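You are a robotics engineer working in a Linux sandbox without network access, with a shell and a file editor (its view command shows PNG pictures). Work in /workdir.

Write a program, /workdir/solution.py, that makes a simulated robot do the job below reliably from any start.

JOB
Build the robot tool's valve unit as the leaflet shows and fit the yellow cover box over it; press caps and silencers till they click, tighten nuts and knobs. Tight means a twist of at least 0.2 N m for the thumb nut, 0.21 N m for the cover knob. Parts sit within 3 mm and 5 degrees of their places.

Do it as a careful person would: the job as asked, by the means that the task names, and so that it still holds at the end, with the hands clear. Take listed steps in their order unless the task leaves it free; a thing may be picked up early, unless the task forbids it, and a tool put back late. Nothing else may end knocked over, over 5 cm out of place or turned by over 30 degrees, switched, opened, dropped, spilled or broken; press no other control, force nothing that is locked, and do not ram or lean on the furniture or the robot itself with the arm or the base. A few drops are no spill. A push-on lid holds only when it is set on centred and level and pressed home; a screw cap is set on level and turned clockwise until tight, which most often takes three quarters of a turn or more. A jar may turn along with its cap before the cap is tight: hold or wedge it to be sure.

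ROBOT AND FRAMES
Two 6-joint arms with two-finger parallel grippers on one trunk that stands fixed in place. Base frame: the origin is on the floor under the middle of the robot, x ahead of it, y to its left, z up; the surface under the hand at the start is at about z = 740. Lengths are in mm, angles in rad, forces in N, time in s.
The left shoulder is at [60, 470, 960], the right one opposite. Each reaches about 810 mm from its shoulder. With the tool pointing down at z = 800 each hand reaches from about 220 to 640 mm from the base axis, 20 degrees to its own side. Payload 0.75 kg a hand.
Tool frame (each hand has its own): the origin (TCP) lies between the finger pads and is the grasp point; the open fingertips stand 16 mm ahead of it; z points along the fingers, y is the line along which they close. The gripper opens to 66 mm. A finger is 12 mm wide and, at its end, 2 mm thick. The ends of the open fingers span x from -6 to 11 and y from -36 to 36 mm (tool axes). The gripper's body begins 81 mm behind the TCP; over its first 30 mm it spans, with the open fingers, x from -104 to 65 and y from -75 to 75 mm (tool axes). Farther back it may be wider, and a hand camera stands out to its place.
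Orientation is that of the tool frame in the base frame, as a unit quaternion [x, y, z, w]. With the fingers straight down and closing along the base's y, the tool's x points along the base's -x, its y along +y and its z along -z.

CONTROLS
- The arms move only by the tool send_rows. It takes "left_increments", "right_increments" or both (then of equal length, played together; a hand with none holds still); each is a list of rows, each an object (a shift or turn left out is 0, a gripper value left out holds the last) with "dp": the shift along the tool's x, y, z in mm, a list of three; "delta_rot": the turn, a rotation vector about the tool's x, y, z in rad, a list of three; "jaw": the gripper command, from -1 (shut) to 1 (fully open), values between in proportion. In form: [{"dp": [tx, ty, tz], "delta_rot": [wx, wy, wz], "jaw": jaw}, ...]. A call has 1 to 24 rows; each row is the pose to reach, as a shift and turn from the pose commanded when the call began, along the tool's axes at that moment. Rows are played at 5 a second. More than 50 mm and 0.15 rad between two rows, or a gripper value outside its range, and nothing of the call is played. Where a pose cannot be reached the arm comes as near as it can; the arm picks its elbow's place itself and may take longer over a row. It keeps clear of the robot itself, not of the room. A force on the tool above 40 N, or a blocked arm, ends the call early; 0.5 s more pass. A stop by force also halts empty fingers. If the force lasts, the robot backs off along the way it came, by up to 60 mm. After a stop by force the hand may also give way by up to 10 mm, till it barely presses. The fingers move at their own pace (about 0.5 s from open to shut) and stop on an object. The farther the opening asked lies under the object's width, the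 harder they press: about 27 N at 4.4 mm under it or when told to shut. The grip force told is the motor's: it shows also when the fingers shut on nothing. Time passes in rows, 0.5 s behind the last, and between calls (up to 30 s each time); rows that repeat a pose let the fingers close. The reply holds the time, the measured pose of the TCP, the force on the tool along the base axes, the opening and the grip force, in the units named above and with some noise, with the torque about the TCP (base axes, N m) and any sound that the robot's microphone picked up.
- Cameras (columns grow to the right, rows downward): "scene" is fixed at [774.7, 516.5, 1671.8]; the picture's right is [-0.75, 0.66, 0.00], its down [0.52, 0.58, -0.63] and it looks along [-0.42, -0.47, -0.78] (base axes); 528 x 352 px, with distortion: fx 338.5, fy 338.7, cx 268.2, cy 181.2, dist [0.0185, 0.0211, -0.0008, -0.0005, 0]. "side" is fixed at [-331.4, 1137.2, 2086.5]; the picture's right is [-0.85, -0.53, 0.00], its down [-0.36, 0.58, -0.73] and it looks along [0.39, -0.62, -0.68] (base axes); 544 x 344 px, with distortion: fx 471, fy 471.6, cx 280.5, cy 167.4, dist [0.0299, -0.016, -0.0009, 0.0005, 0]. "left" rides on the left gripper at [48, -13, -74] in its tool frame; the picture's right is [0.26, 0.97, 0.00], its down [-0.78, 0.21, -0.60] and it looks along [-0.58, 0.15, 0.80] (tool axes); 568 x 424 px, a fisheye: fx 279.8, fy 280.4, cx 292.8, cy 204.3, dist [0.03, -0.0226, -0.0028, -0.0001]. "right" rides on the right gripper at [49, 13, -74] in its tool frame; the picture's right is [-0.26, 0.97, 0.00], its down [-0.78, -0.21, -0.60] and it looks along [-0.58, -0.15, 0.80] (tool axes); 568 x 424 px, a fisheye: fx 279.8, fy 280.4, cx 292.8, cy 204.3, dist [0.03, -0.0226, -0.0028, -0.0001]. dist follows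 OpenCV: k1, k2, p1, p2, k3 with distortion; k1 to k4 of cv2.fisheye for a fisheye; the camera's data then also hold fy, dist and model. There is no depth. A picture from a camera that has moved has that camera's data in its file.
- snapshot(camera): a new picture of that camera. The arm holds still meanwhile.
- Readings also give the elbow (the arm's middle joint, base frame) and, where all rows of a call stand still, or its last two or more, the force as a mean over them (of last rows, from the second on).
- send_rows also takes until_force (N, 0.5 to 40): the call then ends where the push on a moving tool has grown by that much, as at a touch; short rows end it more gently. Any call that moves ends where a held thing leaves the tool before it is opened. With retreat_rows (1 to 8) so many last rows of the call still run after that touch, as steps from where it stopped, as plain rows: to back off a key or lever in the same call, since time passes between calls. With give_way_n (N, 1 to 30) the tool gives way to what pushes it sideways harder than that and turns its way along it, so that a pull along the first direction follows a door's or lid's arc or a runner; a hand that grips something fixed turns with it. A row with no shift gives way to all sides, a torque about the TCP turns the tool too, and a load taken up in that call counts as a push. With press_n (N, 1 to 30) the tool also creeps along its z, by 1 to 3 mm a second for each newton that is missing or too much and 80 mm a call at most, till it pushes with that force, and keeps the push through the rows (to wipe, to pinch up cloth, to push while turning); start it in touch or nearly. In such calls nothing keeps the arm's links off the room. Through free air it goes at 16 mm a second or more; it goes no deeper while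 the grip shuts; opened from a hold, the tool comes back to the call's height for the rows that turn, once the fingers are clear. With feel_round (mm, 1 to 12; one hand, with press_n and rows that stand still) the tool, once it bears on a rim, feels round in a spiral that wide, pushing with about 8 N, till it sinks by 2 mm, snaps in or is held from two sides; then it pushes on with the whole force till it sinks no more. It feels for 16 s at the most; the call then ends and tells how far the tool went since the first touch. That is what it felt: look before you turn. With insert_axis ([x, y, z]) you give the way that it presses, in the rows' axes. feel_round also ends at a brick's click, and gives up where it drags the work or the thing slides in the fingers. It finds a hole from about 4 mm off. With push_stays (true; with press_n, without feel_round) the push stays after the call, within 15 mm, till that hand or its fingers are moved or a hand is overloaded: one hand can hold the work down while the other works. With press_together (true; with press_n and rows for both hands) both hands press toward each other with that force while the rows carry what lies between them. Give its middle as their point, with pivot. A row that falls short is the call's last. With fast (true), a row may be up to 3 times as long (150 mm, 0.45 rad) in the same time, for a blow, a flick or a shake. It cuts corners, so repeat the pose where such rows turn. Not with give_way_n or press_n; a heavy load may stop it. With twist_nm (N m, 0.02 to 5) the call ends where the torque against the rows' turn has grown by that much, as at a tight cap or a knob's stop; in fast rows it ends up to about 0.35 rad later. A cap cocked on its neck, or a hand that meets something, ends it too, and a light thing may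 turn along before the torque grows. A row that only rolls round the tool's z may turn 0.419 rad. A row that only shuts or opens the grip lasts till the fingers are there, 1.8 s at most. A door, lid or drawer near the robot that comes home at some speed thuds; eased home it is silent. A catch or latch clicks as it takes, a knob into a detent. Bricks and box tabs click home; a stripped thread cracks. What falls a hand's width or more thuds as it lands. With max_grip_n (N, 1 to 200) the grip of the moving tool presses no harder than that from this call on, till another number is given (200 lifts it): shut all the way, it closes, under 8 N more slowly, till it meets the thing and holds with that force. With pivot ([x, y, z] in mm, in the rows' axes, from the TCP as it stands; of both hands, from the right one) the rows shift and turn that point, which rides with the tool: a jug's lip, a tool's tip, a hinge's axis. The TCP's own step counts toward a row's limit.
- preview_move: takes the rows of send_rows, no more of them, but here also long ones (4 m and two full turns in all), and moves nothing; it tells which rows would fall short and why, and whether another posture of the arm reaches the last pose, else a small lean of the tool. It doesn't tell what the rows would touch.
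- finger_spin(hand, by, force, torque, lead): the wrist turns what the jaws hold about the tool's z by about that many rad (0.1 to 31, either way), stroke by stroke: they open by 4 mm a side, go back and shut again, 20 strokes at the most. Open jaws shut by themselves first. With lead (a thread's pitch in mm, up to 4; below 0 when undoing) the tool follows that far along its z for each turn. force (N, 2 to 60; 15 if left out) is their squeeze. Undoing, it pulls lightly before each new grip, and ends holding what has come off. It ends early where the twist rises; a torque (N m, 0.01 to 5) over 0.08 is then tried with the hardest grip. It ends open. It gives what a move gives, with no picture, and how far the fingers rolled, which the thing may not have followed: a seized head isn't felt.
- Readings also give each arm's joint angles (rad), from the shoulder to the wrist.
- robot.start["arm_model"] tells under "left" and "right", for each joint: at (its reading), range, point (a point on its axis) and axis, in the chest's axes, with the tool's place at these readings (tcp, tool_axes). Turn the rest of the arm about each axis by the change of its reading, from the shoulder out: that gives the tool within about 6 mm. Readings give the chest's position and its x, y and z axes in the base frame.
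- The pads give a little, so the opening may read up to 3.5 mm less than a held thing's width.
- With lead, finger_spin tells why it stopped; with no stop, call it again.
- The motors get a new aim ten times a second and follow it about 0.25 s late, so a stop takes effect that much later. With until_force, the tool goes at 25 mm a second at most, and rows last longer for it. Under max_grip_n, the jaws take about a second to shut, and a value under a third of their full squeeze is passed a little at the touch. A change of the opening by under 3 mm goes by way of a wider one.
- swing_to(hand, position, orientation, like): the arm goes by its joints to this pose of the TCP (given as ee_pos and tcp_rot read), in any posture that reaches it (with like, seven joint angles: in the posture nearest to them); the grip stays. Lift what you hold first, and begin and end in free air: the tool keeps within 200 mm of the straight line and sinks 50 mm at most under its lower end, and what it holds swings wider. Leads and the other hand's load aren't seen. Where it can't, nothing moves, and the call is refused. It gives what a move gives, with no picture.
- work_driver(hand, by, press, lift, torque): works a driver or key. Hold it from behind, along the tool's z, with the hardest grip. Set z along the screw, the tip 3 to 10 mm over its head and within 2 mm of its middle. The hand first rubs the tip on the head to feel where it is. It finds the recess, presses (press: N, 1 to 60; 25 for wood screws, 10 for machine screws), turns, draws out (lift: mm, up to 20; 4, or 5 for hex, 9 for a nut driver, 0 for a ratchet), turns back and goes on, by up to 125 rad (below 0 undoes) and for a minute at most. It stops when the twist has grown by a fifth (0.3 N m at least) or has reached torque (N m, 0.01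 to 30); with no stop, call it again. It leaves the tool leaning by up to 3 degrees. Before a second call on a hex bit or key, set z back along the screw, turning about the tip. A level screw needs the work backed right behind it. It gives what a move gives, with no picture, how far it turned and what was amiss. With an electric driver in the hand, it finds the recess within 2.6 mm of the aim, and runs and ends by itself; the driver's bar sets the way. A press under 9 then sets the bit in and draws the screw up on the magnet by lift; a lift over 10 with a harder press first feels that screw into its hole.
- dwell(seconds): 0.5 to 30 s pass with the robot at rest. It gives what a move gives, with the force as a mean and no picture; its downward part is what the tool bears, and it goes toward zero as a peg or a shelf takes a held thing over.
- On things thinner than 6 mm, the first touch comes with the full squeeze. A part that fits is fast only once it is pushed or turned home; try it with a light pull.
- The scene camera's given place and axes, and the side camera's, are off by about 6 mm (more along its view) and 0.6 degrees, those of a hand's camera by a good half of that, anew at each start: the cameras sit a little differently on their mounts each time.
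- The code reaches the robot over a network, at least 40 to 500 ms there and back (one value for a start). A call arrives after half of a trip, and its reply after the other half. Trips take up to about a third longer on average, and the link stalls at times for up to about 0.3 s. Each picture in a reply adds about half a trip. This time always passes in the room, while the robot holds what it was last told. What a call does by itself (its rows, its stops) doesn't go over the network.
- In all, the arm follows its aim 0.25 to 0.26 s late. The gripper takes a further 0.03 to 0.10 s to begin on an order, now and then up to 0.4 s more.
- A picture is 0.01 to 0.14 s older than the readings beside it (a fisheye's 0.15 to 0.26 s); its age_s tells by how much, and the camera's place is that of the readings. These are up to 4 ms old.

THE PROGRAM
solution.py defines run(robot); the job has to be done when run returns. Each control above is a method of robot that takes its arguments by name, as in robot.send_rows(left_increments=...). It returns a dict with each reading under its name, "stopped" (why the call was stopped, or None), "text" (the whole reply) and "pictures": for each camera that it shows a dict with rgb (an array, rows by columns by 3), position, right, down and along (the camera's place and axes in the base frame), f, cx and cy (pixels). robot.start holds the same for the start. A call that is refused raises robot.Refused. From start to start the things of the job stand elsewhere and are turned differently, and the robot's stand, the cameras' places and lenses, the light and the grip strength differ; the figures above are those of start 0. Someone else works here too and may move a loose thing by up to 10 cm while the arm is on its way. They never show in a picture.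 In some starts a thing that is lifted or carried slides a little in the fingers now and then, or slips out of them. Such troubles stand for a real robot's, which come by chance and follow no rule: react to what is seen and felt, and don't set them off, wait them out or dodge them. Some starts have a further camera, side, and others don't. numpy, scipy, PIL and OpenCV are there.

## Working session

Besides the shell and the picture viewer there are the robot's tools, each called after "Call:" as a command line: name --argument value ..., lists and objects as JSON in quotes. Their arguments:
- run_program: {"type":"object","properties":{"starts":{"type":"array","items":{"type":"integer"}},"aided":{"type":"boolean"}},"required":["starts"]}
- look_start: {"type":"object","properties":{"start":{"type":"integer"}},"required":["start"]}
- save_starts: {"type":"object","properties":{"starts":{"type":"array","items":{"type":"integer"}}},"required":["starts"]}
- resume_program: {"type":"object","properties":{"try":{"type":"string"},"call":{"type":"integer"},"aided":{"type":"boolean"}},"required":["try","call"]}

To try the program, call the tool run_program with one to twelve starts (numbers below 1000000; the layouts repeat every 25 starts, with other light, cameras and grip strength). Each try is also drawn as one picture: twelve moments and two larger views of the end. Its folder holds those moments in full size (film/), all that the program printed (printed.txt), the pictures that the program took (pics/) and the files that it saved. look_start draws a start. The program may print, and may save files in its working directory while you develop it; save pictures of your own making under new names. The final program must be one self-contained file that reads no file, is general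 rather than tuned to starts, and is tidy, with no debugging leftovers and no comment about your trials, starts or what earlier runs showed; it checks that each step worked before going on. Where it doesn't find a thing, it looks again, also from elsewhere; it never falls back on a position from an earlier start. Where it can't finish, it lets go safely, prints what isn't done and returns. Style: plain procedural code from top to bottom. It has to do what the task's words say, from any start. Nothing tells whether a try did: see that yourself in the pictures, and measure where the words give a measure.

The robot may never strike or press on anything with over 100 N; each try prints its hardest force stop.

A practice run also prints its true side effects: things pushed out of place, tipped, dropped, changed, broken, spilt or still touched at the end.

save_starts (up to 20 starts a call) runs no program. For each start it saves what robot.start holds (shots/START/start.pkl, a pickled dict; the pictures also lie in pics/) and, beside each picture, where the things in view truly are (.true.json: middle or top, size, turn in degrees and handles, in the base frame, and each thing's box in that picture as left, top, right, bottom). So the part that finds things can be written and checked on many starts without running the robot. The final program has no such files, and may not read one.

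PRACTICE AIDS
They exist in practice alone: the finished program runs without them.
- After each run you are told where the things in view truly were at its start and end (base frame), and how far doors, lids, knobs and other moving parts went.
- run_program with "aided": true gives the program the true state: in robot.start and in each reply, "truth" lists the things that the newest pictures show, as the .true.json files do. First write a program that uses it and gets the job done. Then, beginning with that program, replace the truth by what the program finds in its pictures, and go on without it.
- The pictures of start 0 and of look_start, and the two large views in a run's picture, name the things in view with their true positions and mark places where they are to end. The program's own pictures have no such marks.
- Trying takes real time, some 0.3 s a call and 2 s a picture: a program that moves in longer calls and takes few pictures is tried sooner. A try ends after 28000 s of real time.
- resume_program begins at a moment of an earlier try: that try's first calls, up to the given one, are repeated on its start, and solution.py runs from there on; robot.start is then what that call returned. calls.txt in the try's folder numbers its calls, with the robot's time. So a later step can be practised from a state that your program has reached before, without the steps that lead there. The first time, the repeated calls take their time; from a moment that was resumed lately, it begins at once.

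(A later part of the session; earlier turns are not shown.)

View /workdir/tmp/scenes0.png

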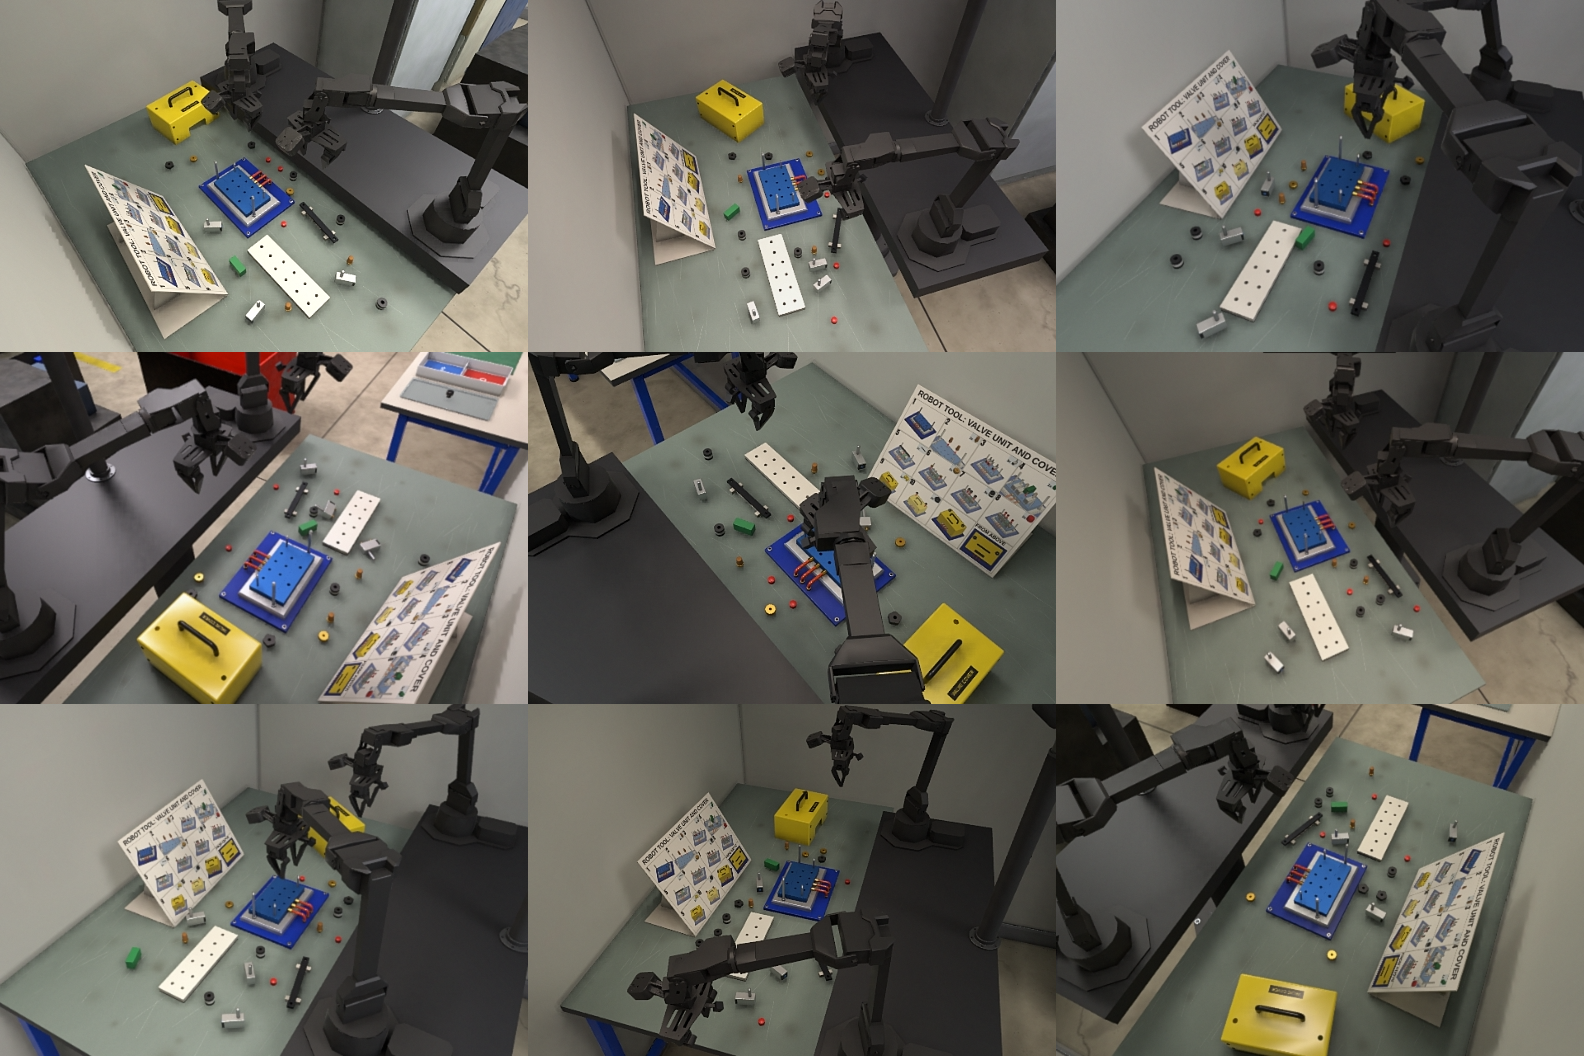

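View /workdir/tmp/scenes1.png

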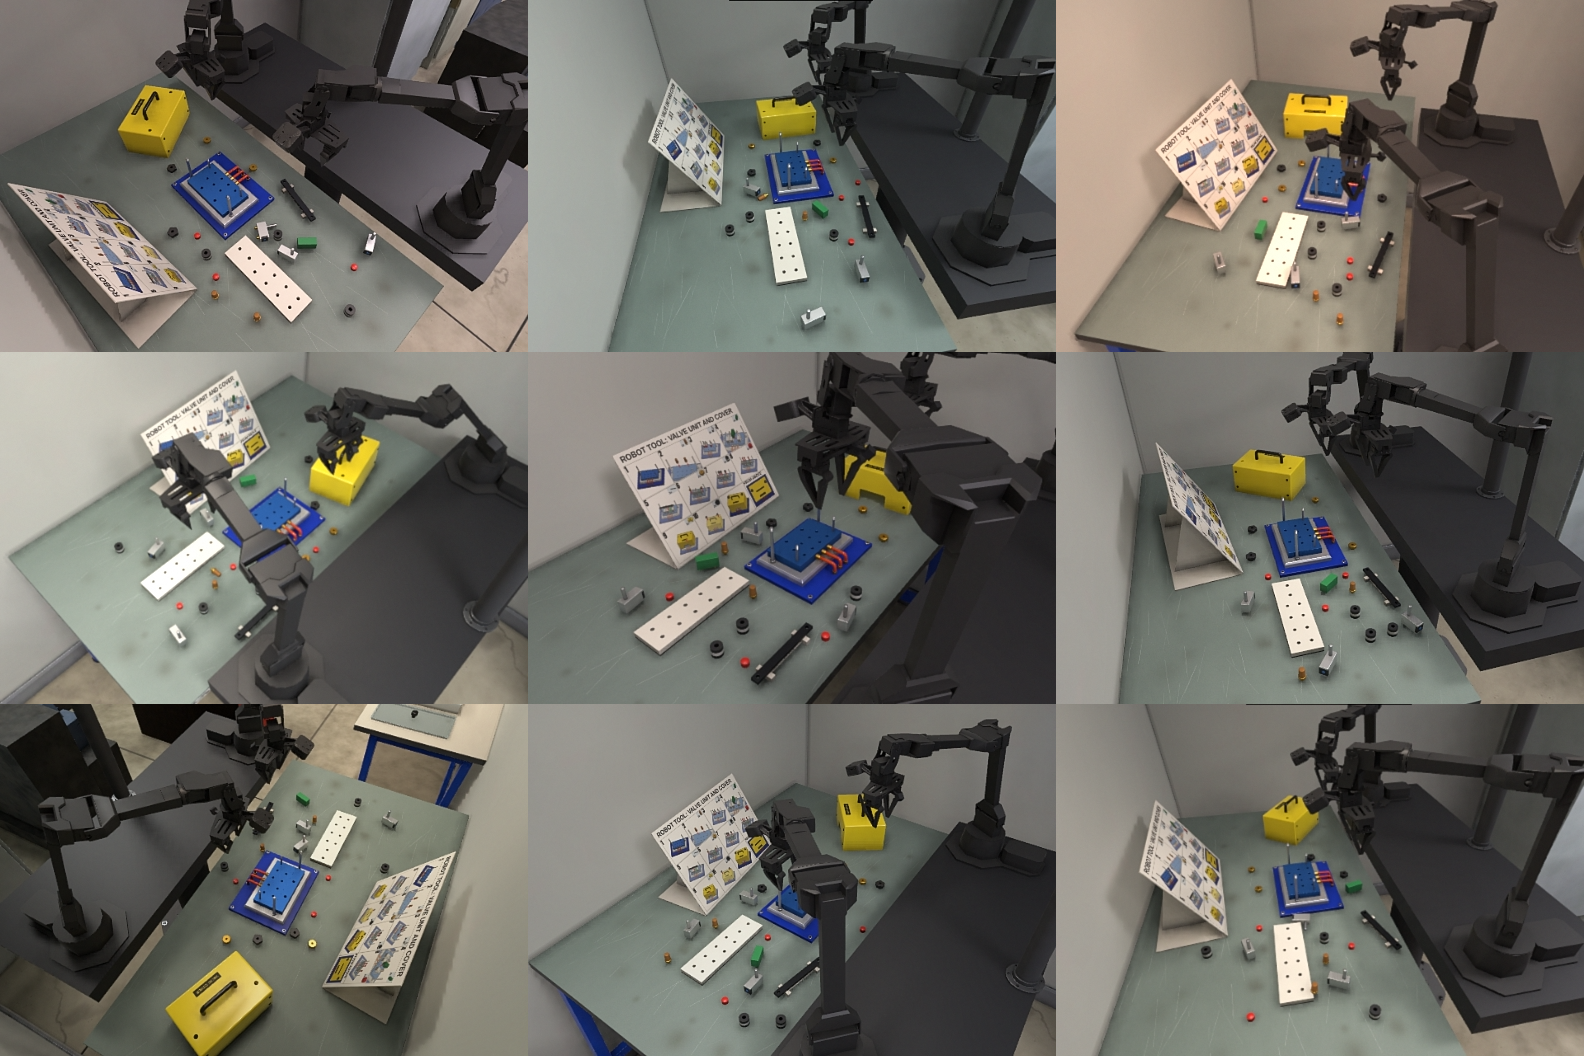

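```bash
cd /workdir; python3 - <<'E'
import json,glob
for s in range(25):
    T={}
    for f in glob.glob(f'shots/{s}/pics/*.true.json'):
        for t in json.load(open(f))['things']:
            T[(t['name'],tuple(t['centre']))]=t
    if s<3:
        for k in sorted(T): print({a:b for a,b in T[k].items() if a!='box'})
    import collections
    print(s,dict(collections.Counter(k[0] for k in T)))
E
```

```text
{'name': 'air valve', 'centre': [367.0, 374.0, 774.0], 'size': [22.0, 54.0, 68.0], 'yaw': -144.0, 'tilt': 0, 'foot_top_z': [740.0, 808.0]}
{'name': 'air valve', 'centre': [545.0, -11.0, 774.0], 'size': [22.0, 54.0, 68.0], 'yaw': -130.0, 'tilt': 0, 'foot_top_z': [740.0, 808.0]}
{'name': 'air valve', 'centre': [613.0, 276.0, 774.0], 'size': [22.0, 54.0, 68.0], 'yaw': 99.0, 'tilt': 0, 'foot_top_z': [740.0, 808.0]}
{'name': 'blanking block', 'centre': [569.0, 144.0, 758.0], 'size': [22.0, 54.0, 36.0], 'yaw': 178.0, 'tilt': 0, 'foot_top_z': [740.0, 776.0]}
{'name': 'clamp bar', 'centre': [283.0, 192.0, 756.0], 'size': [172.0, 18.0, 8.0], 'yaw': -97.0, 'tilt': 0, 'foot_top_z': [752.0, 760.0]}
{'name': 'coil cap', 'centre': [217.0, -56.0, 746.0], 'size': [18.0, 18.0, 12.0], 'yaw': -119.0, 'tilt': 0, 'foot_top_z': [740.0, 752.0]}
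{'name': 'coil cap', 'centre': [220.0, -119.0, 746.0], 'size': [18.0, 18.0, 12.0], 'yaw': -138.0, 'tilt': 0, 'foot_top_z': [740.0, 752.0]}
{'name': 'coil cap', 'centre': [366.0, 122.0, 746.0], 'size': [18.0, 18.0, 12.0], 'yaw': 164.0, 'tilt': 0, 'foot_top_z': [740.0, 752.0]}
{'name': 'cover knob', 'centre': [510.0, -334.0, 749.0], 'size': [30.0, 30.0, 18.0], 'yaw': 81.0, 'tilt': 0, 'foot_top_z': [740.0, 758.0]}
{'name': 'exhaust silencer', 'centre': [312.0, 346.0, 759.0], 'size': [18.0, 18.0, 37.0], 'yaw': 125.0, 'tilt': 0, 'foot_top_z': [740.0, 777.0]}
{'name': 'solenoid coil', 'centre': [209.0, 3.0, 752.0], 'size': [26.0, 26.0, 24.0], 'yaw': 105.0, 'tilt': 0, 'foot_top_z': [740.0, 764.0]}
{'name': 'solenoid coil', 'centre': [223.0, 234.0, 752.0], 'size': [26.0, 26.0, 24.0], 'yaw': -164.0, 'tilt': 0, 'foot_top_z': [740.0, 764.0]}
{'name': 'solenoid coil', 'centre': [342.0, 482.0, 752.0], 'size': [26.0, 26.0, 24.0], 'yaw': -179.0, 'tilt': 0, 'foot_top_z': [740.0, 764.0]}
{'name': 'thumb nut', 'centre': [264.0, 43.0, 747.0], 'size': [26.0, 26.0, 15.0], 'yaw': 176.0, 'tilt': 0, 'foot_top_z': [740.0, 755.0]}
{'name': 'thumb nut', 'centre': [426.0, -303.0, 747.0], 'size': [26.0, 26.0, 15.0], 'yaw': -157.0, 'tilt': 0, 'foot_top_z': [740.0, 755.0]}
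{'name': 'yellow cover', 'centre': [327.0, -505.0, 815.0], 'size': [230.0, 150.0, 150.0], 'yaw': -174.0, 'tilt': 0, 'foot_top_z': [740.0, 890.0], 'handles': [[327.0, -505.0, 882.0]]}
0 {'air valve': 3, 'solenoid coil': 3, 'blanking block': 1, 'clamp bar': 1, 'yellow cover': 1, 'coil cap': 3, 'thumb nut': 2, 'exhaust silencer': 1, 'cover knob': 1}
{'name': 'air valve', 'centre': [408.0, 415.0, 774.0], 'size': [22.0, 54.0, 68.0], 'yaw': -93.0, 'tilt': 0, 'foot_top_z': [740.0, 808.0]}
{'name': 'air valve', 'centre': [416.0, 479.0, 774.0], 'size': [22.0, 54.0, 68.0], 'yaw': -70.0, 'tilt': 0, 'foot_top_z': [740.0, 808.0]}
{'name': 'air valve', 'centre': [633.0, 502.0, 774.0], 'size': [22.0, 54.0, 68.0], 'yaw': 5.0, 'tilt': 0, 'foot_top_z': [740.0, 808.0]}
{'name': 'blanking block', 'centre': [624.0, 141.0, 758.0], 'size': [22.0, 54.0, 36.0], 'yaw': -58.0, 'tilt': 0, 'foot_top_z': [740.0, 776.0]}
{'name': 'clamp bar', 'centre': [305.0, 309.0, 756.0], 'size': [172.0, 18.0, 8.0], 'yaw': -118.0, 'tilt': 0, 'foot_top_z': [752.0, 760.0]}
{'name': 'coil cap', 'centre': [286.0, 157.0, 746.0], 'size': [18.0, 18.0, 12.0], 'yaw': 48.0, 'tilt': 0, 'foot_top_z': [740.0, 752.0]}
{'name': 'coil cap', 'centre': [350.0, 427.0, 746.0], 'size': [18.0, 18.0, 12.0], 'yaw': 148.0, 'tilt': 0, 'foot_top_z': [740.0, 752.0]}
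{'name': 'coil cap', 'centre': [416.0, 587.0, 746.0], 'size': [18.0, 18.0, 12.0], 'yaw': -135.0, 'tilt': 0, 'foot_top_z': [740.0, 752.0]}
{'name': 'cover knob', 'centre': [439.0, -78.0, 749.0], 'size': [30.0, 30.0, 18.0], 'yaw': -157.0, 'tilt': 0, 'foot_top_z': [740.0, 758.0]}
{'name': 'exhaust silencer', 'centre': [566.0, 6.0, 759.0], 'size': [18.0, 18.0, 37.0], 'yaw': 102.0, 'tilt': 0, 'foot_top_z': [740.0, 777.0]}
{'name': 'solenoid coil', 'centre': [453.0, 351.0, 752.0], 'size': [26.0, 26.0, 24.0], 'yaw': 12.0, 'tilt': 0, 'foot_top_z': [740.0, 764.0]}
{'name': 'solenoid coil', 'centre': [610.0, 235.0, 752.0], 'size': [26.0, 26.0, 24.0], 'yaw': -13.0, 'tilt': 0, 'foot_top_z': [740.0, 764.0]}
{'name': 'solenoid coil', 'centre': [627.0, 370.0, 752.0], 'size': [26.0, 26.0, 24.0], 'yaw': -122.0, 'tilt': 0, 'foot_top_z': [740.0, 764.0]}
{'name': 'thumb nut', 'centre': [273.0, 56.0, 747.0], 'size': [26.0, 26.0, 15.0], 'yaw': -72.0, 'tilt': 0, 'foot_top_z': [740.0, 755.0]}
{'name': 'thumb nut', 'centre': [287.0, -44.0, 747.0], 'size': [26.0, 26.0, 15.0], 'yaw': -35.0, 'tilt': 0, 'foot_top_z': [740.0, 755.0]}
{'name': 'yellow cover', 'centre': [531.0, -329.0, 815.0], 'size': [230.0, 150.0, 150.0], 'yaw': -58.0, 'tilt': 0, 'foot_top_z': [740.0, 890.0], 'handles': [[531.0, -329.0, 882.0]]}
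1 {'air valve': 3, 'solenoid coil': 3, 'blanking block': 1, 'clamp bar': 1, 'yellow cover': 1, 'coil cap': 3, 'thumb nut': 2, 'exhaust silencer': 1, 'cover knob': 1}
{'name': 'air valve', 'centre': [504.0, 524.0, 774.0], 'size': [22.0, 54.0, 68.0], 'yaw': 139.0, 'tilt': 0, 'foot_top_z': [740.0, 808.0]}
{'name': 'air valve', 'centre': [581.0, 118.0, 774.0], 'size': [22.0, 54.0, 68.0], 'yaw': -173.0, 'tilt': 0, 'foot_top_z': [740.0, 808.0]}
{'name': 'air valve', 'centre': [585.0, 309.0, 774.0], 'size': [22.0, 54.0, 68.0], 'yaw': -48.0, 'tilt': 0, 'foot_top_z': [740.0, 808.0]}
{'name': 'blanking block', 'centre': [414.0, 248.0, 758.0], 'size': [22.0, 54.0, 36.0], 'yaw': -13.0, 'tilt': 0, 'foot_top_z': [740.0, 776.0]}
{'name': 'clamp bar', 'centre': [240.0, 310.0, 756.0], 'size': [172.0, 18.0, 8.0], 'yaw': -90.0, 'tilt': 0, 'foot_top_z': [752.0, 760.0]}
{'name': 'coil cap', 'centre': [224.0, 181.0, 746.0], 'size': [18.0, 18.0, 12.0], 'yaw': -161.0, 'tilt': 0, 'foot_top_z': [740.0, 752.0]}
{'name': 'coil cap', 'centre': [291.0, 389.0, 746.0], 'size': [18.0, 18.0, 12.0], 'yaw': 144.0, 'tilt': 0, 'foot_top_z': [740.0, 752.0]}
{'name': 'coil cap', 'centre': [572.0, 202.0, 746.0], 'size': [18.0, 18.0, 12.0], 'yaw': -73.0, 'tilt': 0, 'foot_top_z': [740.0, 752.0]}
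{'name': 'cover knob', 'centre': [228.0, -56.0, 749.0], 'size': [30.0, 30.0, 18.0], 'yaw': 20.0, 'tilt': 0, 'foot_top_z': [740.0, 758.0]}
{'name': 'exhaust silencer', 'centre': [524.0, -4.0, 759.0], 'size': [18.0, 18.0, 37.0], 'yaw': -179.0, 'tilt': 0, 'foot_top_z': [740.0, 777.0]}
{'name': 'solenoid coil', 'centre': [353.0, 312.0, 752.0], 'size': [26.0, 26.0, 24.0], 'yaw': -48.0, 'tilt': 0, 'foot_top_z': [740.0, 764.0]}
{'name': 'solenoid coil', 'centre': [674.0, 412.0, 752.0], 'size': [26.0, 26.0, 24.0], 'yaw': -154.0, 'tilt': 0, 'foot_top_z': [740.0, 764.0]}
{'name': 'solenoid coil', 'centre': [680.0, 324.0, 752.0], 'size': [26.0, 26.0, 24.0], 'yaw': 166.0, 'tilt': 0, 'foot_top_z': [740.0, 764.0]}
{'name': 'thumb nut', 'centre': [205.0, -161.0, 747.0], 'size': [26.0, 26.0, 15.0], 'yaw': -166.0, 'tilt': 0, 'foot_top_z': [740.0, 755.0]}
{'name': 'thumb nut', 'centre': [525.0, 74.0, 747.0], 'size': [26.0, 26.0, 15.0], 'yaw': -132.0, 'tilt': 0, 'foot_top_z': [740.0, 755.0]}
{'name': 'yellow cover', 'centre': [376.0, -347.0, 815.0], 'size': [230.0, 150.0, 150.0], 'yaw': 148.0, 'tilt': 0, 'foot_top_z': [740.0, 890.0], 'handles': [[376.0, -347.0, 882.0]]}
2 {'air valve': 3, 'solenoid coil': 3, 'blanking block': 1, 'clamp bar': 1, 'yellow cover': 1, 'coil cap': 3, 'thumb nut': 2, 'exhaust silencer': 1, 'cover knob': 1}
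3 {'air valve': 3, 'solenoid coil': 3, 'blanking block': 1, 'clamp bar': 1, 'yellow cover': 1, 'coil cap': 3, 'thumb nut': 2, 'exhaust silencer': 1, 'cover knob': 1}
4 {'air valve': 3, 'solenoid coil': 3, 'blanking block': 1, 'clamp bar': 1, 'yellow cover': 1, 'coil cap': 3, 'thumb nut': 2, 'exhaust silencer': 1, 'cover knob': 1}
5 {'air valve': 3, 'solenoid coil': 3, 'blanking block': 1, 'clamp bar': 1, 'yellow cover': 1, 'coil cap': 3, 'thumb nut': 2, 'exhaust silencer': 1, 'cover knob': 1}
6 {'air valve': 3, 'solenoid coil': 3, 'blanking block': 1, 'clamp bar': 1, 'yellow cover': 1, 'coil cap': 3, 'thumb nut': 2, 'exhaust silencer': 1, 'cover knob': 1}
7 {'air valve': 3, 'solenoid coil': 3, 'blanking block': 1, 'clamp bar': 1, 'yellow cover': 1, 'coil cap': 3, 'thumb nut': 2, 'exhaust silencer': 1, 'cover knob': 1}
8 {'air valve': 3, 'solenoid coil': 3, 'blanking block': 1, 'clamp bar': 1, 'yellow cover': 1, 'coil cap': 3, 'thumb nut': 2, 'exhaust silencer': 1, 'cover knob': 1}
9 {'air valve': 3, 'solenoid coil': 3, 'blanking block': 1, 'clamp bar': 1, 'yellow cover': 1, 'coil cap': 3, 'thumb nut': 2, 'exhaust silencer': 1, 'cover knob': 1}
10 {'air valve': 3, 'solenoid coil': 3, 'blanking block': 1, 'clamp bar': 1, 'yellow cover': 1, 'coil cap': 3, 'thumb nut': 2, 'exhaust silencer': 1, 'cover knob': 1}
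11 {'air valve': 3, 'solenoid coil': 3, 'blanking block': 1, 'clamp bar': 1, 'yellow cover': 1, 'coil cap': 3, 'thumb nut': 2, 'exhaust silencer': 1, 'cover knob': 1}
12 {'air valve': 3, 'solenoid coil': 3, 'blanking block': 1, 'clamp bar': 1, 'yellow cover': 1, 'coil cap': 3, 'thumb nut': 2, 'exhaust silencer': 1, 'cover knob': 1}
13 {'air valve': 3, 'solenoid coil': 3, 'blanking block': 1, 'clamp bar': 1, 'yellow cover': 1, 'coil cap': 3, 'thumb nut': 2, 'exhaust silencer': 1, 'cover knob': 1}
14 {'air valve': 3, 'solenoid coil': 3, 'blanking block': 1, 'clamp bar': 1, 'yellow cover': 1, 'coil cap': 3, 'thumb nut': 2, 'exhaust silencer': 1, 'cover knob': 1}
15 {'air valve': 3, 'solenoid coil': 3, 'blanking block': 1, 'clamp bar': 1, 'yellow cover': 1, 'coil cap': 3, 'thumb nut': 2, 'exhaust silencer': 1, 'cover knob': 1}
16 {'air valve': 3, 'solenoid coil': 3, 'blanking block': 1, 'clamp bar': 1, 'yellow cover': 1, 'coil cap': 3, 'thumb nut': 2, 'exhaust silencer': 1, 'cover knob': 1}
17 {'air valve': 3, 'solenoid coil': 3, 'blanking block': 1, 'clamp bar': 1, 'yellow cover': 1, 'coil cap': 3, 'thumb nut': 2, 'exhaust silencer': 1, 'cover knob': 1}
18 {'air valve': 3, 'solenoid coil': 3, 'blanking block': 1, 'clamp bar': 1, 'yellow cover': 1, 'coil cap': 3, 'thumb nut': 2, 'exhaust silencer': 1, 'cover knob': 1}
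19 {'air valve': 3, 'solenoid coil': 3, 'blanking block': 1, 'clamp bar': 1, 'yellow cover': 1, 'coil cap': 3, 'thumb nut': 2, 'exhaust silencer': 1, 'cover knob': 1}
20 {'air valve': 3, 'solenoid coil': 3, 'blanking block': 1, 'clamp bar': 1, 'yellow cover': 1, 'coil cap': 3, 'thumb nut': 2, 'exhaust silencer': 1, 'cover knob': 1}
21 {'air valve': 3, 'solenoid coil': 3, 'blanking block': 1, 'clamp bar': 1, 'yellow cover': 1, 'coil cap': 3, 'thumb nut': 2, 'exhaust silencer': 1, 'cover knob': 1}
22 {'air valve': 3, 'solenoid coil': 3, 'blanking block': 1, 'clamp bar': 1, 'yellow cover': 1, 'coil cap': 3, 'thumb nut': 2, 'exhaust silencer': 1, 'cover knob': 1}
23 {'air valve': 3, 'solenoid coil': 3, 'blanking block': 1, 'clamp bar': 1, 'yellow cover': 1, 'coil cap': 3, 'thumb nut': 2, 'exhaust silencer': 1, 'cover knob': 1}
24 {'air valve': 3, 'solenoid coil': 3, 'blanking block': 1, 'clamp bar': 1, 'yellow cover': 1, 'coil cap': 3, 'thumb nut': 2, 'exhaust silencer': 1, 'cover knob': 1}
```

Call:
look_start --start 4

```text
time_s: 0.0
left_ee_pos: [431.1, 288.6, 1034.2]
left_tcp_rot: [0.002, 1.0, 0.004, -0.006]
left_contact_force: [0.5, 0.9, 0.0]
left_wrist_torque: [0.0, 0.03, 0.03]
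left_width: 65.9
left_finger_force: 0.0
left_joint angles: [0.456, 0.194, 0.0, 1.408, -0.003, 1.555, 0.452]
left_elbow: [163.7, 417.1, 1244.5]
right_ee_pos: [337.9, -98.3, 1007.9]
right_tcp_rot: [-0.003, 1.0, -0.005, -0.005]
right_contact_force: [-0.5, -0.7, 0.5]
right_wrist_torque: [-0.01, -0.01, -0.01]
right_width: 66.0
right_finger_force: 0.0
right_joint angles: [0.929, 0.382, 0.0, 1.216, 0.003, 1.557, 0.922]
right_elbow: [159.1, -336.1, 1217.1]
chest position: [0.1, 0.1, 959.9]
chest axes: [[1.0, 0.0, 0.0], [0.0, 1.0, 0.0], [0.0, 0.0, 1.0]]
pictures: runs/003_start4/pics/000_scene.png, runs/003_start4/pics/000_right.png, runs/003_start4/pics/000_left.png, runs/003_start4/pics/000_side.png
```

```bash
cd /workdir; python3 - <<'E'
import pickle,numpy as np,cv2
ims=[]
for s in range(6):
    d=pickle.load(open(f'shots/{s}/start.pkl','rb'))
    ims.append(d['pictures']['right']['rgb'][::-1,::-1,::-1])
cv2.imwrite('tmp/a.png',np.vstack([np.hstack(ims[i*3:i*3+3]) for i in range(2)]))
E
```

```text
(no output)
```

View /workdir/tmp/a.png

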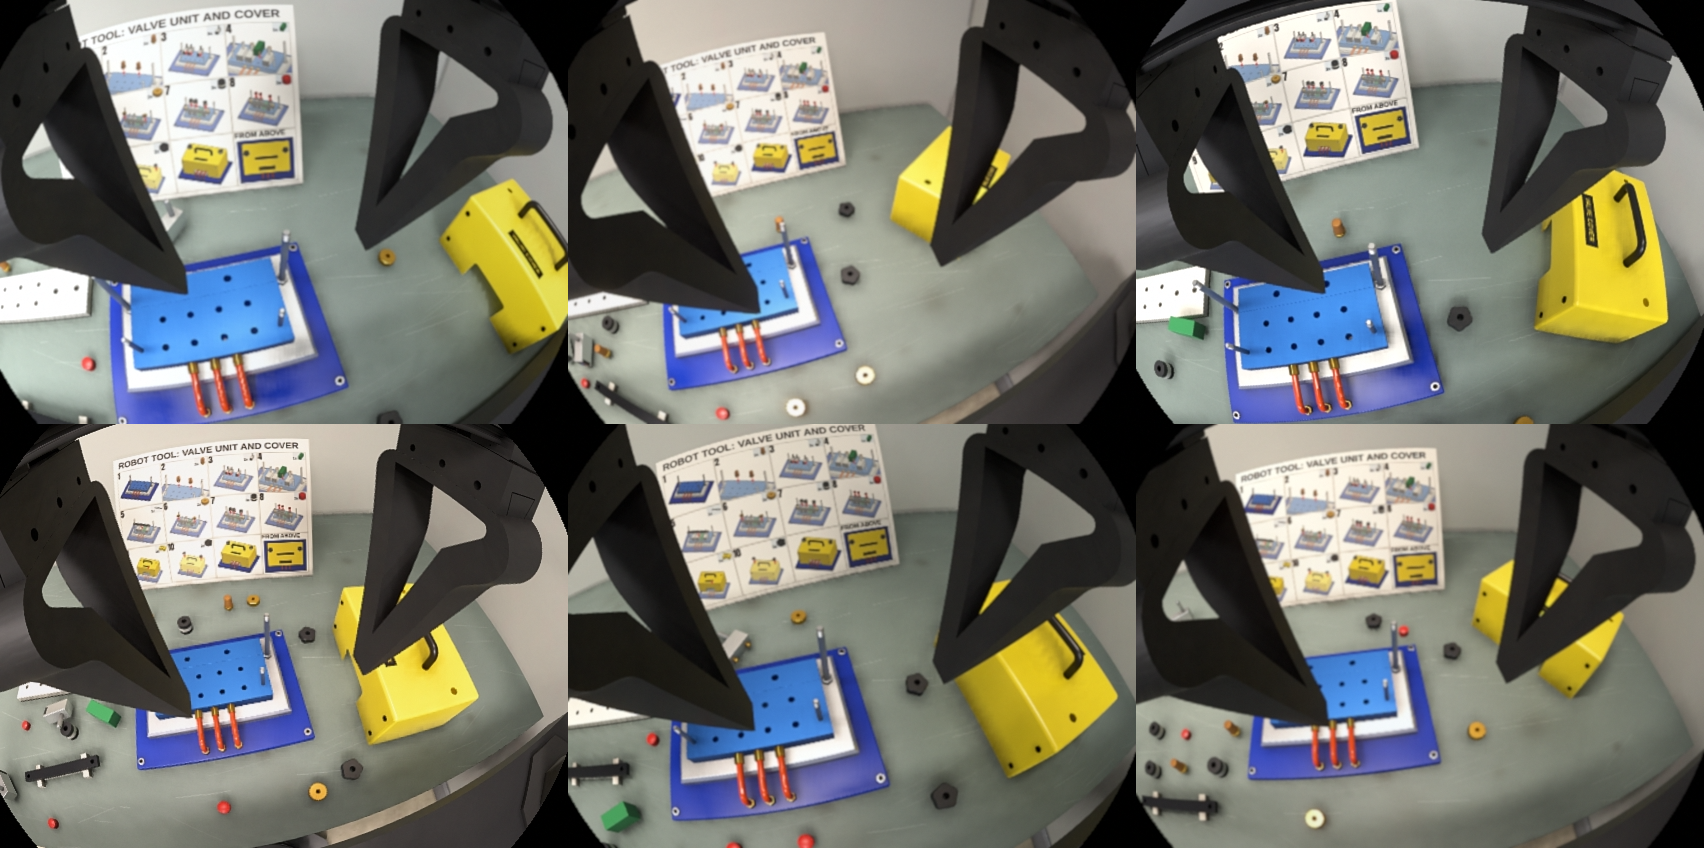

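View /workdir/runs/003_start4/pics/000_scene.png

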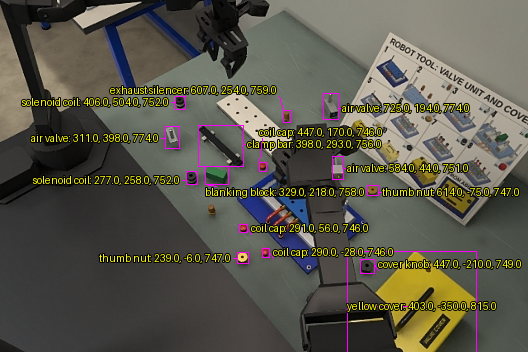

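```bash
cd /workdir; python3 - <<'E'
import json,glob,collections,numpy as np
A=collections.defaultdict(list)
for s in range(25):
    T={}
    for f in glob.glob(f'shots/{s}/pics/*.true.json'):
        for t in json.load(open(f))['things']:
            T[(t['name'],tuple(t['centre']))]=t
    for k,t in T.items():
        A[k[0]].append(t['centre']+[t['yaw'],t['tilt'],s])
        if t['tilt']!=0: print(s,{a:b for a,b in t.items() if a!='box'})
for k,v in A.items():
    v=np.array(v)
    dl=np.hypot(v[:,0]-60,v[:,1]-470); dr=np.hypot(v[:,0]-60,v[:,1]+470)
    print(k,v.min(0)[:3],v.max(0)[:3],'nearest shoulder',np.minimum(dl,dr).min().round(),np.minimum(dl,dr).max().round(), 'left',dl.min().round(),dl.max().round(),'right',dr.min().round(),dr.max().round())
print(np.array(A['yellow cover']))
print(np.array(A['clamp bar']))
E
```

```text
3 {'name': 'air valve', 'centre': [433.0, 296.0, 760.0], 'size': [22.0, 54.0, 68.0], 'yaw': -169.0, 'tilt': 68, 'foot_top_z': [737.0, 783.0]}
3 {'name': 'air valve', 'centre': [619.0, 220.0, 751.0], 'size': [22.0, 54.0, 68.0], 'yaw': -69.0, 'tilt': 90, 'foot_top_z': [740.0, 762.0]}
4 {'name': 'air valve', 'centre': [584.0, 44.0, 751.0], 'size': [22.0, 54.0, 68.0], 'yaw': 17.0, 'tilt': 90, 'foot_top_z': [740.0, 762.0]}
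9 {'name': 'air valve', 'centre': [429.0, 100.0, 751.0], 'size': [22.0, 54.0, 68.0], 'yaw': -62.0, 'tilt': 90, 'foot_top_z': [740.0, 762.0]}
10 {'name': 'exhaust silencer', 'centre': [565.0, 101.0, 749.0], 'size': [18.0, 18.0, 37.0], 'yaw': 108.0, 'tilt': 96, 'foot_top_z': [734.0, 763.0]}
12 {'name': 'exhaust silencer', 'centre': [438.0, 351.0, 749.0], 'size': [18.0, 18.0, 37.0], 'yaw': -81.0, 'tilt': 96, 'foot_top_z': [735.0, 762.0]}
17 {'name': 'air valve', 'centre': [475.0, 176.0, 751.0], 'size': [22.0, 54.0, 68.0], 'yaw': -134.0, 'tilt': 90, 'foot_top_z': [740.0, 762.0]}
17 {'name': 'exhaust silencer', 'centre': [480.0, 422.0, 764.0], 'size': [18.0, 18.0, 37.0], 'yaw': -17.0, 'tilt': 3, 'foot_top_z': [745.0, 783.0]}
18 {'name': 'air valve', 'centre': [498.0, 580.0, 751.0], 'size': [22.0, 54.0, 68.0], 'yaw': 113.0, 'tilt': 90, 'foot_top_z': [740.0, 762.0]}
23 {'name': 'air valve', 'centre': [606.0, 361.0, 751.0], 'size': [22.0, 54.0, 68.0], 'yaw': -130.0, 'tilt': 90, 'foot_top_z': [740.0, 762.0]}
24 {'name': 'air valve', 'centre': [625.0, 157.0, 751.0], 'size': [22.0, 54.0, 68.0], 'yaw': 67.0, 'tilt': 90, 'foot_top_z': [740.0, 762.0]}
air valve [ 211. -111.  751.] [734. 580. 774.] nearest shoulder 160.0 720.0 left 160.0 771.0 right 536.0 1139.0
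solenoid coil [209. -49. 752.] [758. 591. 752.] nearest shoulder 196.0 729.0 left 196.0 729.0 right 456.0 1181.0
blanking block [ 228. -230.  758.] [728. 585. 758.] nearest shoulder 222.0 717.0 left 222.0 841.0 right 524.0 1143.0
clamp bar [237.  72. 756.] [398. 383. 756.] nearest shoulder 203.0 442.0 left 203.0 442.0 right 575.0 898.0
yellow cover [ 327. -534.  815.] [ 610. -227.  815.] nearest shoulder 269.0 572.0 left 781.0 1113.0 right 269.0 572.0
coil cap [ 217. -235.  746.] [682. 587. 746.] nearest shoulder 184.0 697.0 left 184.0 800.0 right 296.0 1115.0
thumb nut [ 205. -396.  747.] [620. 216. 747.] nearest shoulder 297.0 701.0 left 330.0 913.0 right 297.0 868.0
exhaust silencer [197. -48. 749.] [663. 533. 764.] nearest shoulder 180.0 698.0 left 180.0 758.0 right 526.0 1086.0
cover knob [ 228. -334.  749.] [630.  89. 749.] nearest shoulder 331.0 722.0 left 513.0 921.0 right 331.0 760.0
[[ 327. -505.  815. -174.    0.    0.]
 [ 531. -329.  815.  -58.    0.    1.]
 [ 376. -347.  815.  148.    0.    2.]
 [ 407. -297.  815.  176.    0.    3.]
 [ 403. -350.  815.    4.    0.    4.]
 [ 520. -325.  815. -147.    0.    5.]
 [ 467. -334.  815.  -35.    0.    6.]
 [ 498. -534.  815.  -95.    0.    7.]
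 [ 525. -433.  815. -165.    0.    8.]
 [ 420. -468.  815.   34.    0.    9.]
 [ 419. -333.  815.    3.    0.   10.]
 [ 565. -522.  815. -173.    0.   11.]
 [ 412. -227.  815.  104.    0.   12.]
 [ 494. -295.  815. -176.    0.   13.]
 [ 464. -409.  815.  -34.    0.   14.]
 [ 481. -463.  815. -110.    0.   15.]
 [ 504. -454.  815.  128.    0.   16.]
 [ 419. -424.  815.   55.    0.   17.]
 [ 437. -313.  815. -134.    0.   18.]
 [ 610. -314.  815.   61.    0.   19.]
 [ 482. -362.  815.    2.    0.   20.]
 [ 447. -350.  815.  117.    0.   21.]
 [ 581. -277.  815.  149.    0.   22.]
 [ 582. -493.  815.  -54.    0.   23.]
 [ 402. -393.  815.   -2.    0.   24.]]
[[ 283.  192.  756.  -97.    0.    0.]
 [ 305.  309.  756. -118.    0.    1.]
 [ 240.  310.  756.  -90.    0.    2.]
 [ 335.  287.  756.  -81.    0.    3.]
 [ 398.  293.  756.  -88.    0.    4.]
 [ 277.  318.  756.  -85.    0.    5.]
 [ 257.  338.  756.  -78.    0.    6.]
 [ 249.  142.  756.  -57.    0.    7.]
 [ 292.  122.  756. -108.    0.    8.]
 [ 285.   90.  756. -103.    0.    9.]
 [ 259.  249.  756.  -99.    0.   10.]
 [ 251.   72.  756. -102.    0.   11.]
 [ 237.  371.  756.  -89.    0.   12.]
 [ 341.  383.  756.  -90.    0.   13.]
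 [ 277.  264.  756.  -80.    0.   14.]
 [ 250.  213.  756.  -84.    0.   15.]
 [ 283.  264.  756. -100.    0.   16.]
 [ 254.  257.  756.  -72.    0.   17.]
 [ 329.  351.  756.  -92.    0.   18.]
 [ 324.  339.  756. -106.    0.   19.]
 [ 240.  260.  756.  -90.    0.   20.]
 [ 286.  296.  756. -107.    0.   21.]
 [ 290.  360.  756.  -90.    0.   22.]
 [ 262.  182.  756.  -86.    0.   23.]
 [ 297.  252.  756.  -91.    0.   24.]]
```

```bash
cd /workdir; cat > solution.py <<'E'
import numpy as np, pickle, os, sys
from scipy.spatial.transform import Rotation as Ro
LOG=[]
CMD={}
def rot(yaw=0,pitch=0):
    base=np.array([[-1,0,0],[0,1,0],[0,0,-1.]])
    return Ro.from_euler('z',yaw,degrees=True).as_matrix()@Ro.from_euler('y',-pitch,degrees=True).as_matrix()@base
def go(robot,hand,p,R,jaw=1,**kw):
    p=np.array(p,float)
    while True:
        p0,R0=CMD[hand]
        d=R0.T@(p-p0); w=Ro.from_matrix(R0.T@R).as_rotvec()
        n=int(max(np.linalg.norm(d)/30,np.linalg.norm(w)/0.12))+1
        m=min(n,22)
        rows=[dict(dp=list(d*(i+1)/n),delta_rot=list(w*(i+1)/n),jaw=jaw) for i in range(m)]
        rows+=[rows[-1]]*2
        r=robot.send_rows(**{hand+'_increments':rows},**kw)
        CMD[hand]=(p0+R0@d*m/n,R0@Ro.from_rotvec(w*m/n).as_matrix())
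        LOG.append((hand,CMD[hand],r))
        print(hand,np.round(CMD[hand][0],1),r[hand+'_ee_pos'],r['stopped'],list(r['pictures']))
        if m==n: return r
def snap(robot,c):
    r=robot.snapshot(camera=c); LOG.append(('snap',c,r)); return r
def run(robot):
    print(os.getcwd(),os.listdir('.'),os.path.exists('/workdir/shots'),[m for m in dir(robot) if m[0]!='_'])
    s=robot.start
    for h in('left','right'): CMD[h]=(np.array(s[h+'_ee_pos']),Ro.from_quat(s[h+'_tcp_rot']).as_matrix())
    r=go(robot,'left',[330,400,1050],rot(0))
    print(r['text'])
    r=snap(robot,'left'); print(r['text'])
    for p,y,t in [([450,-60,980],10,20),([520,-20,960],10,25),([560,20,960],10,25),([560,-80,960],10,25),([560,-160,960],10,25),([560,20,890],10,25),([560,-80,890],10,25),([560,-160,890],10,25),([400,-80,920],0,0),([400,-80,920],60,0),([400,-80,920],-60,0)]:
        go(robot,'right',p,rot(y,t)); snap(robot,'right')
    pickle.dump(LOG,open('log.pkl','wb'))
E
```

```text
(no output)
```

Call:
run_program --starts '[0]' --aided true

```text
start 0: the program ran to its end; ended at 29 s after 24 calls; force stops 0; side effects: none; picture: runs/004_start0/film.png
truly, at the start (base frame, mm): air valve middle [545.0, -11.0, 774.0], turned -130.0 degrees; solenoid coil middle [209.0, 3.0, 752.0], turned 105.0 degrees; air valve middle [367.0, 374.0, 774.0], turned -144.0 degrees; solenoid coil middle [223.0, 234.0, 752.0], turned -164.0 degrees; air valve middle [613.0, 276.0, 774.0], turned 99.0 degrees; solenoid coil middle [342.0, 482.0, 752.0], turned -179.0 degrees; blanking block middle [569.0, 144.0, 758.0], turned 178.0 degrees; clamp bar middle [283.0, 192.0, 756.0], turned -97.0 degrees; yellow cover middle [327.0, -505.0, 815.0], turned -174.0 degrees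; coil cap middle [366.0, 122.0, 746.0], turned 164.0 degrees; coil cap middle [220.0, -119.0, 746.0], turned -138.0 degrees; coil cap middle [217.0, -56.0, 746.0], turned -119.0 degrees; thumb nut middle [264.0, 43.0, 747.0], turned 176.0 degrees; exhaust silencer middle [312.0, 346.0, 759.0], turned 125.0 degrees; cover knob middle [510.0, -334.0, 749.0], turned 81.0 degrees; thumb nut middle [426.0, -303.0, 747.0], turned -157.0 degrees
truly, at the end (base frame, mm): air valve middle [545.0, -11.0, 774.0], turned -130.0 degrees; solenoid coil middle [209.0, 3.0, 752.0], turned 105.0 degrees; air valve middle [367.0, 374.0, 774.0], turned -144.0 degrees; solenoid coil middle [223.0, 234.0, 752.0], turned -164.0 degrees; air valve middle [613.0, 276.0, 774.0], turned 99.0 degrees; solenoid coil middle [342.0, 482.0, 752.0], turned -179.0 degrees; blanking block middle [569.0, 144.0, 758.0], turned 178.0 degrees; clamp bar middle [283.0, 192.0, 756.0], turned -97.0 degrees; yellow cover middle [327.0, -505.0, 815.0], turned -174.0 degrees; coil cap middle [366.0, 122.0, 746.0], turned 164.0 degrees; coil cap middle [220.0, -119.0, 746.0], turned -138.0 degrees; coil cap middle [217.0, -56.0, 746.0], turned -119.0 degrees; thumb nut middle [264.0, 43.0, 747.0], turned 176.0 degrees; exhaust silencer middle [312.0, 346.0, 759.0], turned 125.0 degrees; cover knob middle [510.0, -334.0, 749.0], turned 81.0 degrees; thumb nut middle [426.0, -303.0, 747.0], turned -157.0 degrees
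/workdir/runs/004_start0 ['.link', 'solution.py', 'printed.txt', 'pics'] True ['Refused', 'start']
left [ 330.  400. 1050.] [330.4, 398.7, 1049.8] None []
time_s: 2.6
left_ee_pos: [330.4, 398.7, 1049.8]
left_tcp_rot: [0.001, 1.0, -0.003, -0.005]
left_contact_force: [9.8, -2.3, 4.7]
left_mean force: [9.49, -2.69, 4.47]
left_wrist_torque: [0.13, 0.16, 0.0]
left_width: 65.7
left_finger_force: 0.2
left_joint angles: [0.251, -0.257, 0.0, 1.881, 0.007, 1.525, 0.25]
left_elbow: [42.3, 475.5, 1267.7]
right_ee_pos: [335.2, -108.2, 1007.8]
right_tcp_rot: [-0.002, 1.0, -0.006, -0.004]
right_contact_force: [-2.7, -4.0, -1.8]
right_mean force: [-2.38, -2.83, -1.64]
right_wrist_torque: [0.27, -0.11, -0.01]
right_width: 65.9
right_finger_force: 0.2
right_joint angles: [0.922, 0.347, 0.0, 1.272, 0.0, 1.538, 0.916]
right_elbow: [157.9, -342.2, 1222.2]
left joints allow a turn about the tool's z of: [3.316, -2.793]
chest position: [-0.1, 0.0, 959.9]
chest axes: [[1.0, 0.0, 0.0], [0.0, 1.0, 0.0], [0.0, 0.0, 1.0]]
taken
right [450. -60. 980.] [446.8, -62.1, 980.7] None []
right [520. -20. 960.] [518.5, -19.2, 960.5] None []
right [560.  20. 960.] [520.3, -17.8, 960.5] None []
right [560. -80. 960.] [520.6, -118.1, 949.5] None []
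right [ 560. -160.  960.] [520.9, -198.2, 950.4] None []
right [560.  20. 890.] [518.6, -18.2, 888.4] None []
right [560. -80. 890.] [520.1, -118.8, 877.3] None []
right [ 560. -160.  890.] [518.4, -198.1, 878.8] None []
right [400. -80. 920.] [359.9, -121.5, 909.7] None []
right [400. -80. 920.] [359.4, -120.2, 912.8] None []
right [400. -80. 920.] [359.8, -120.3, 913.7] None []
```

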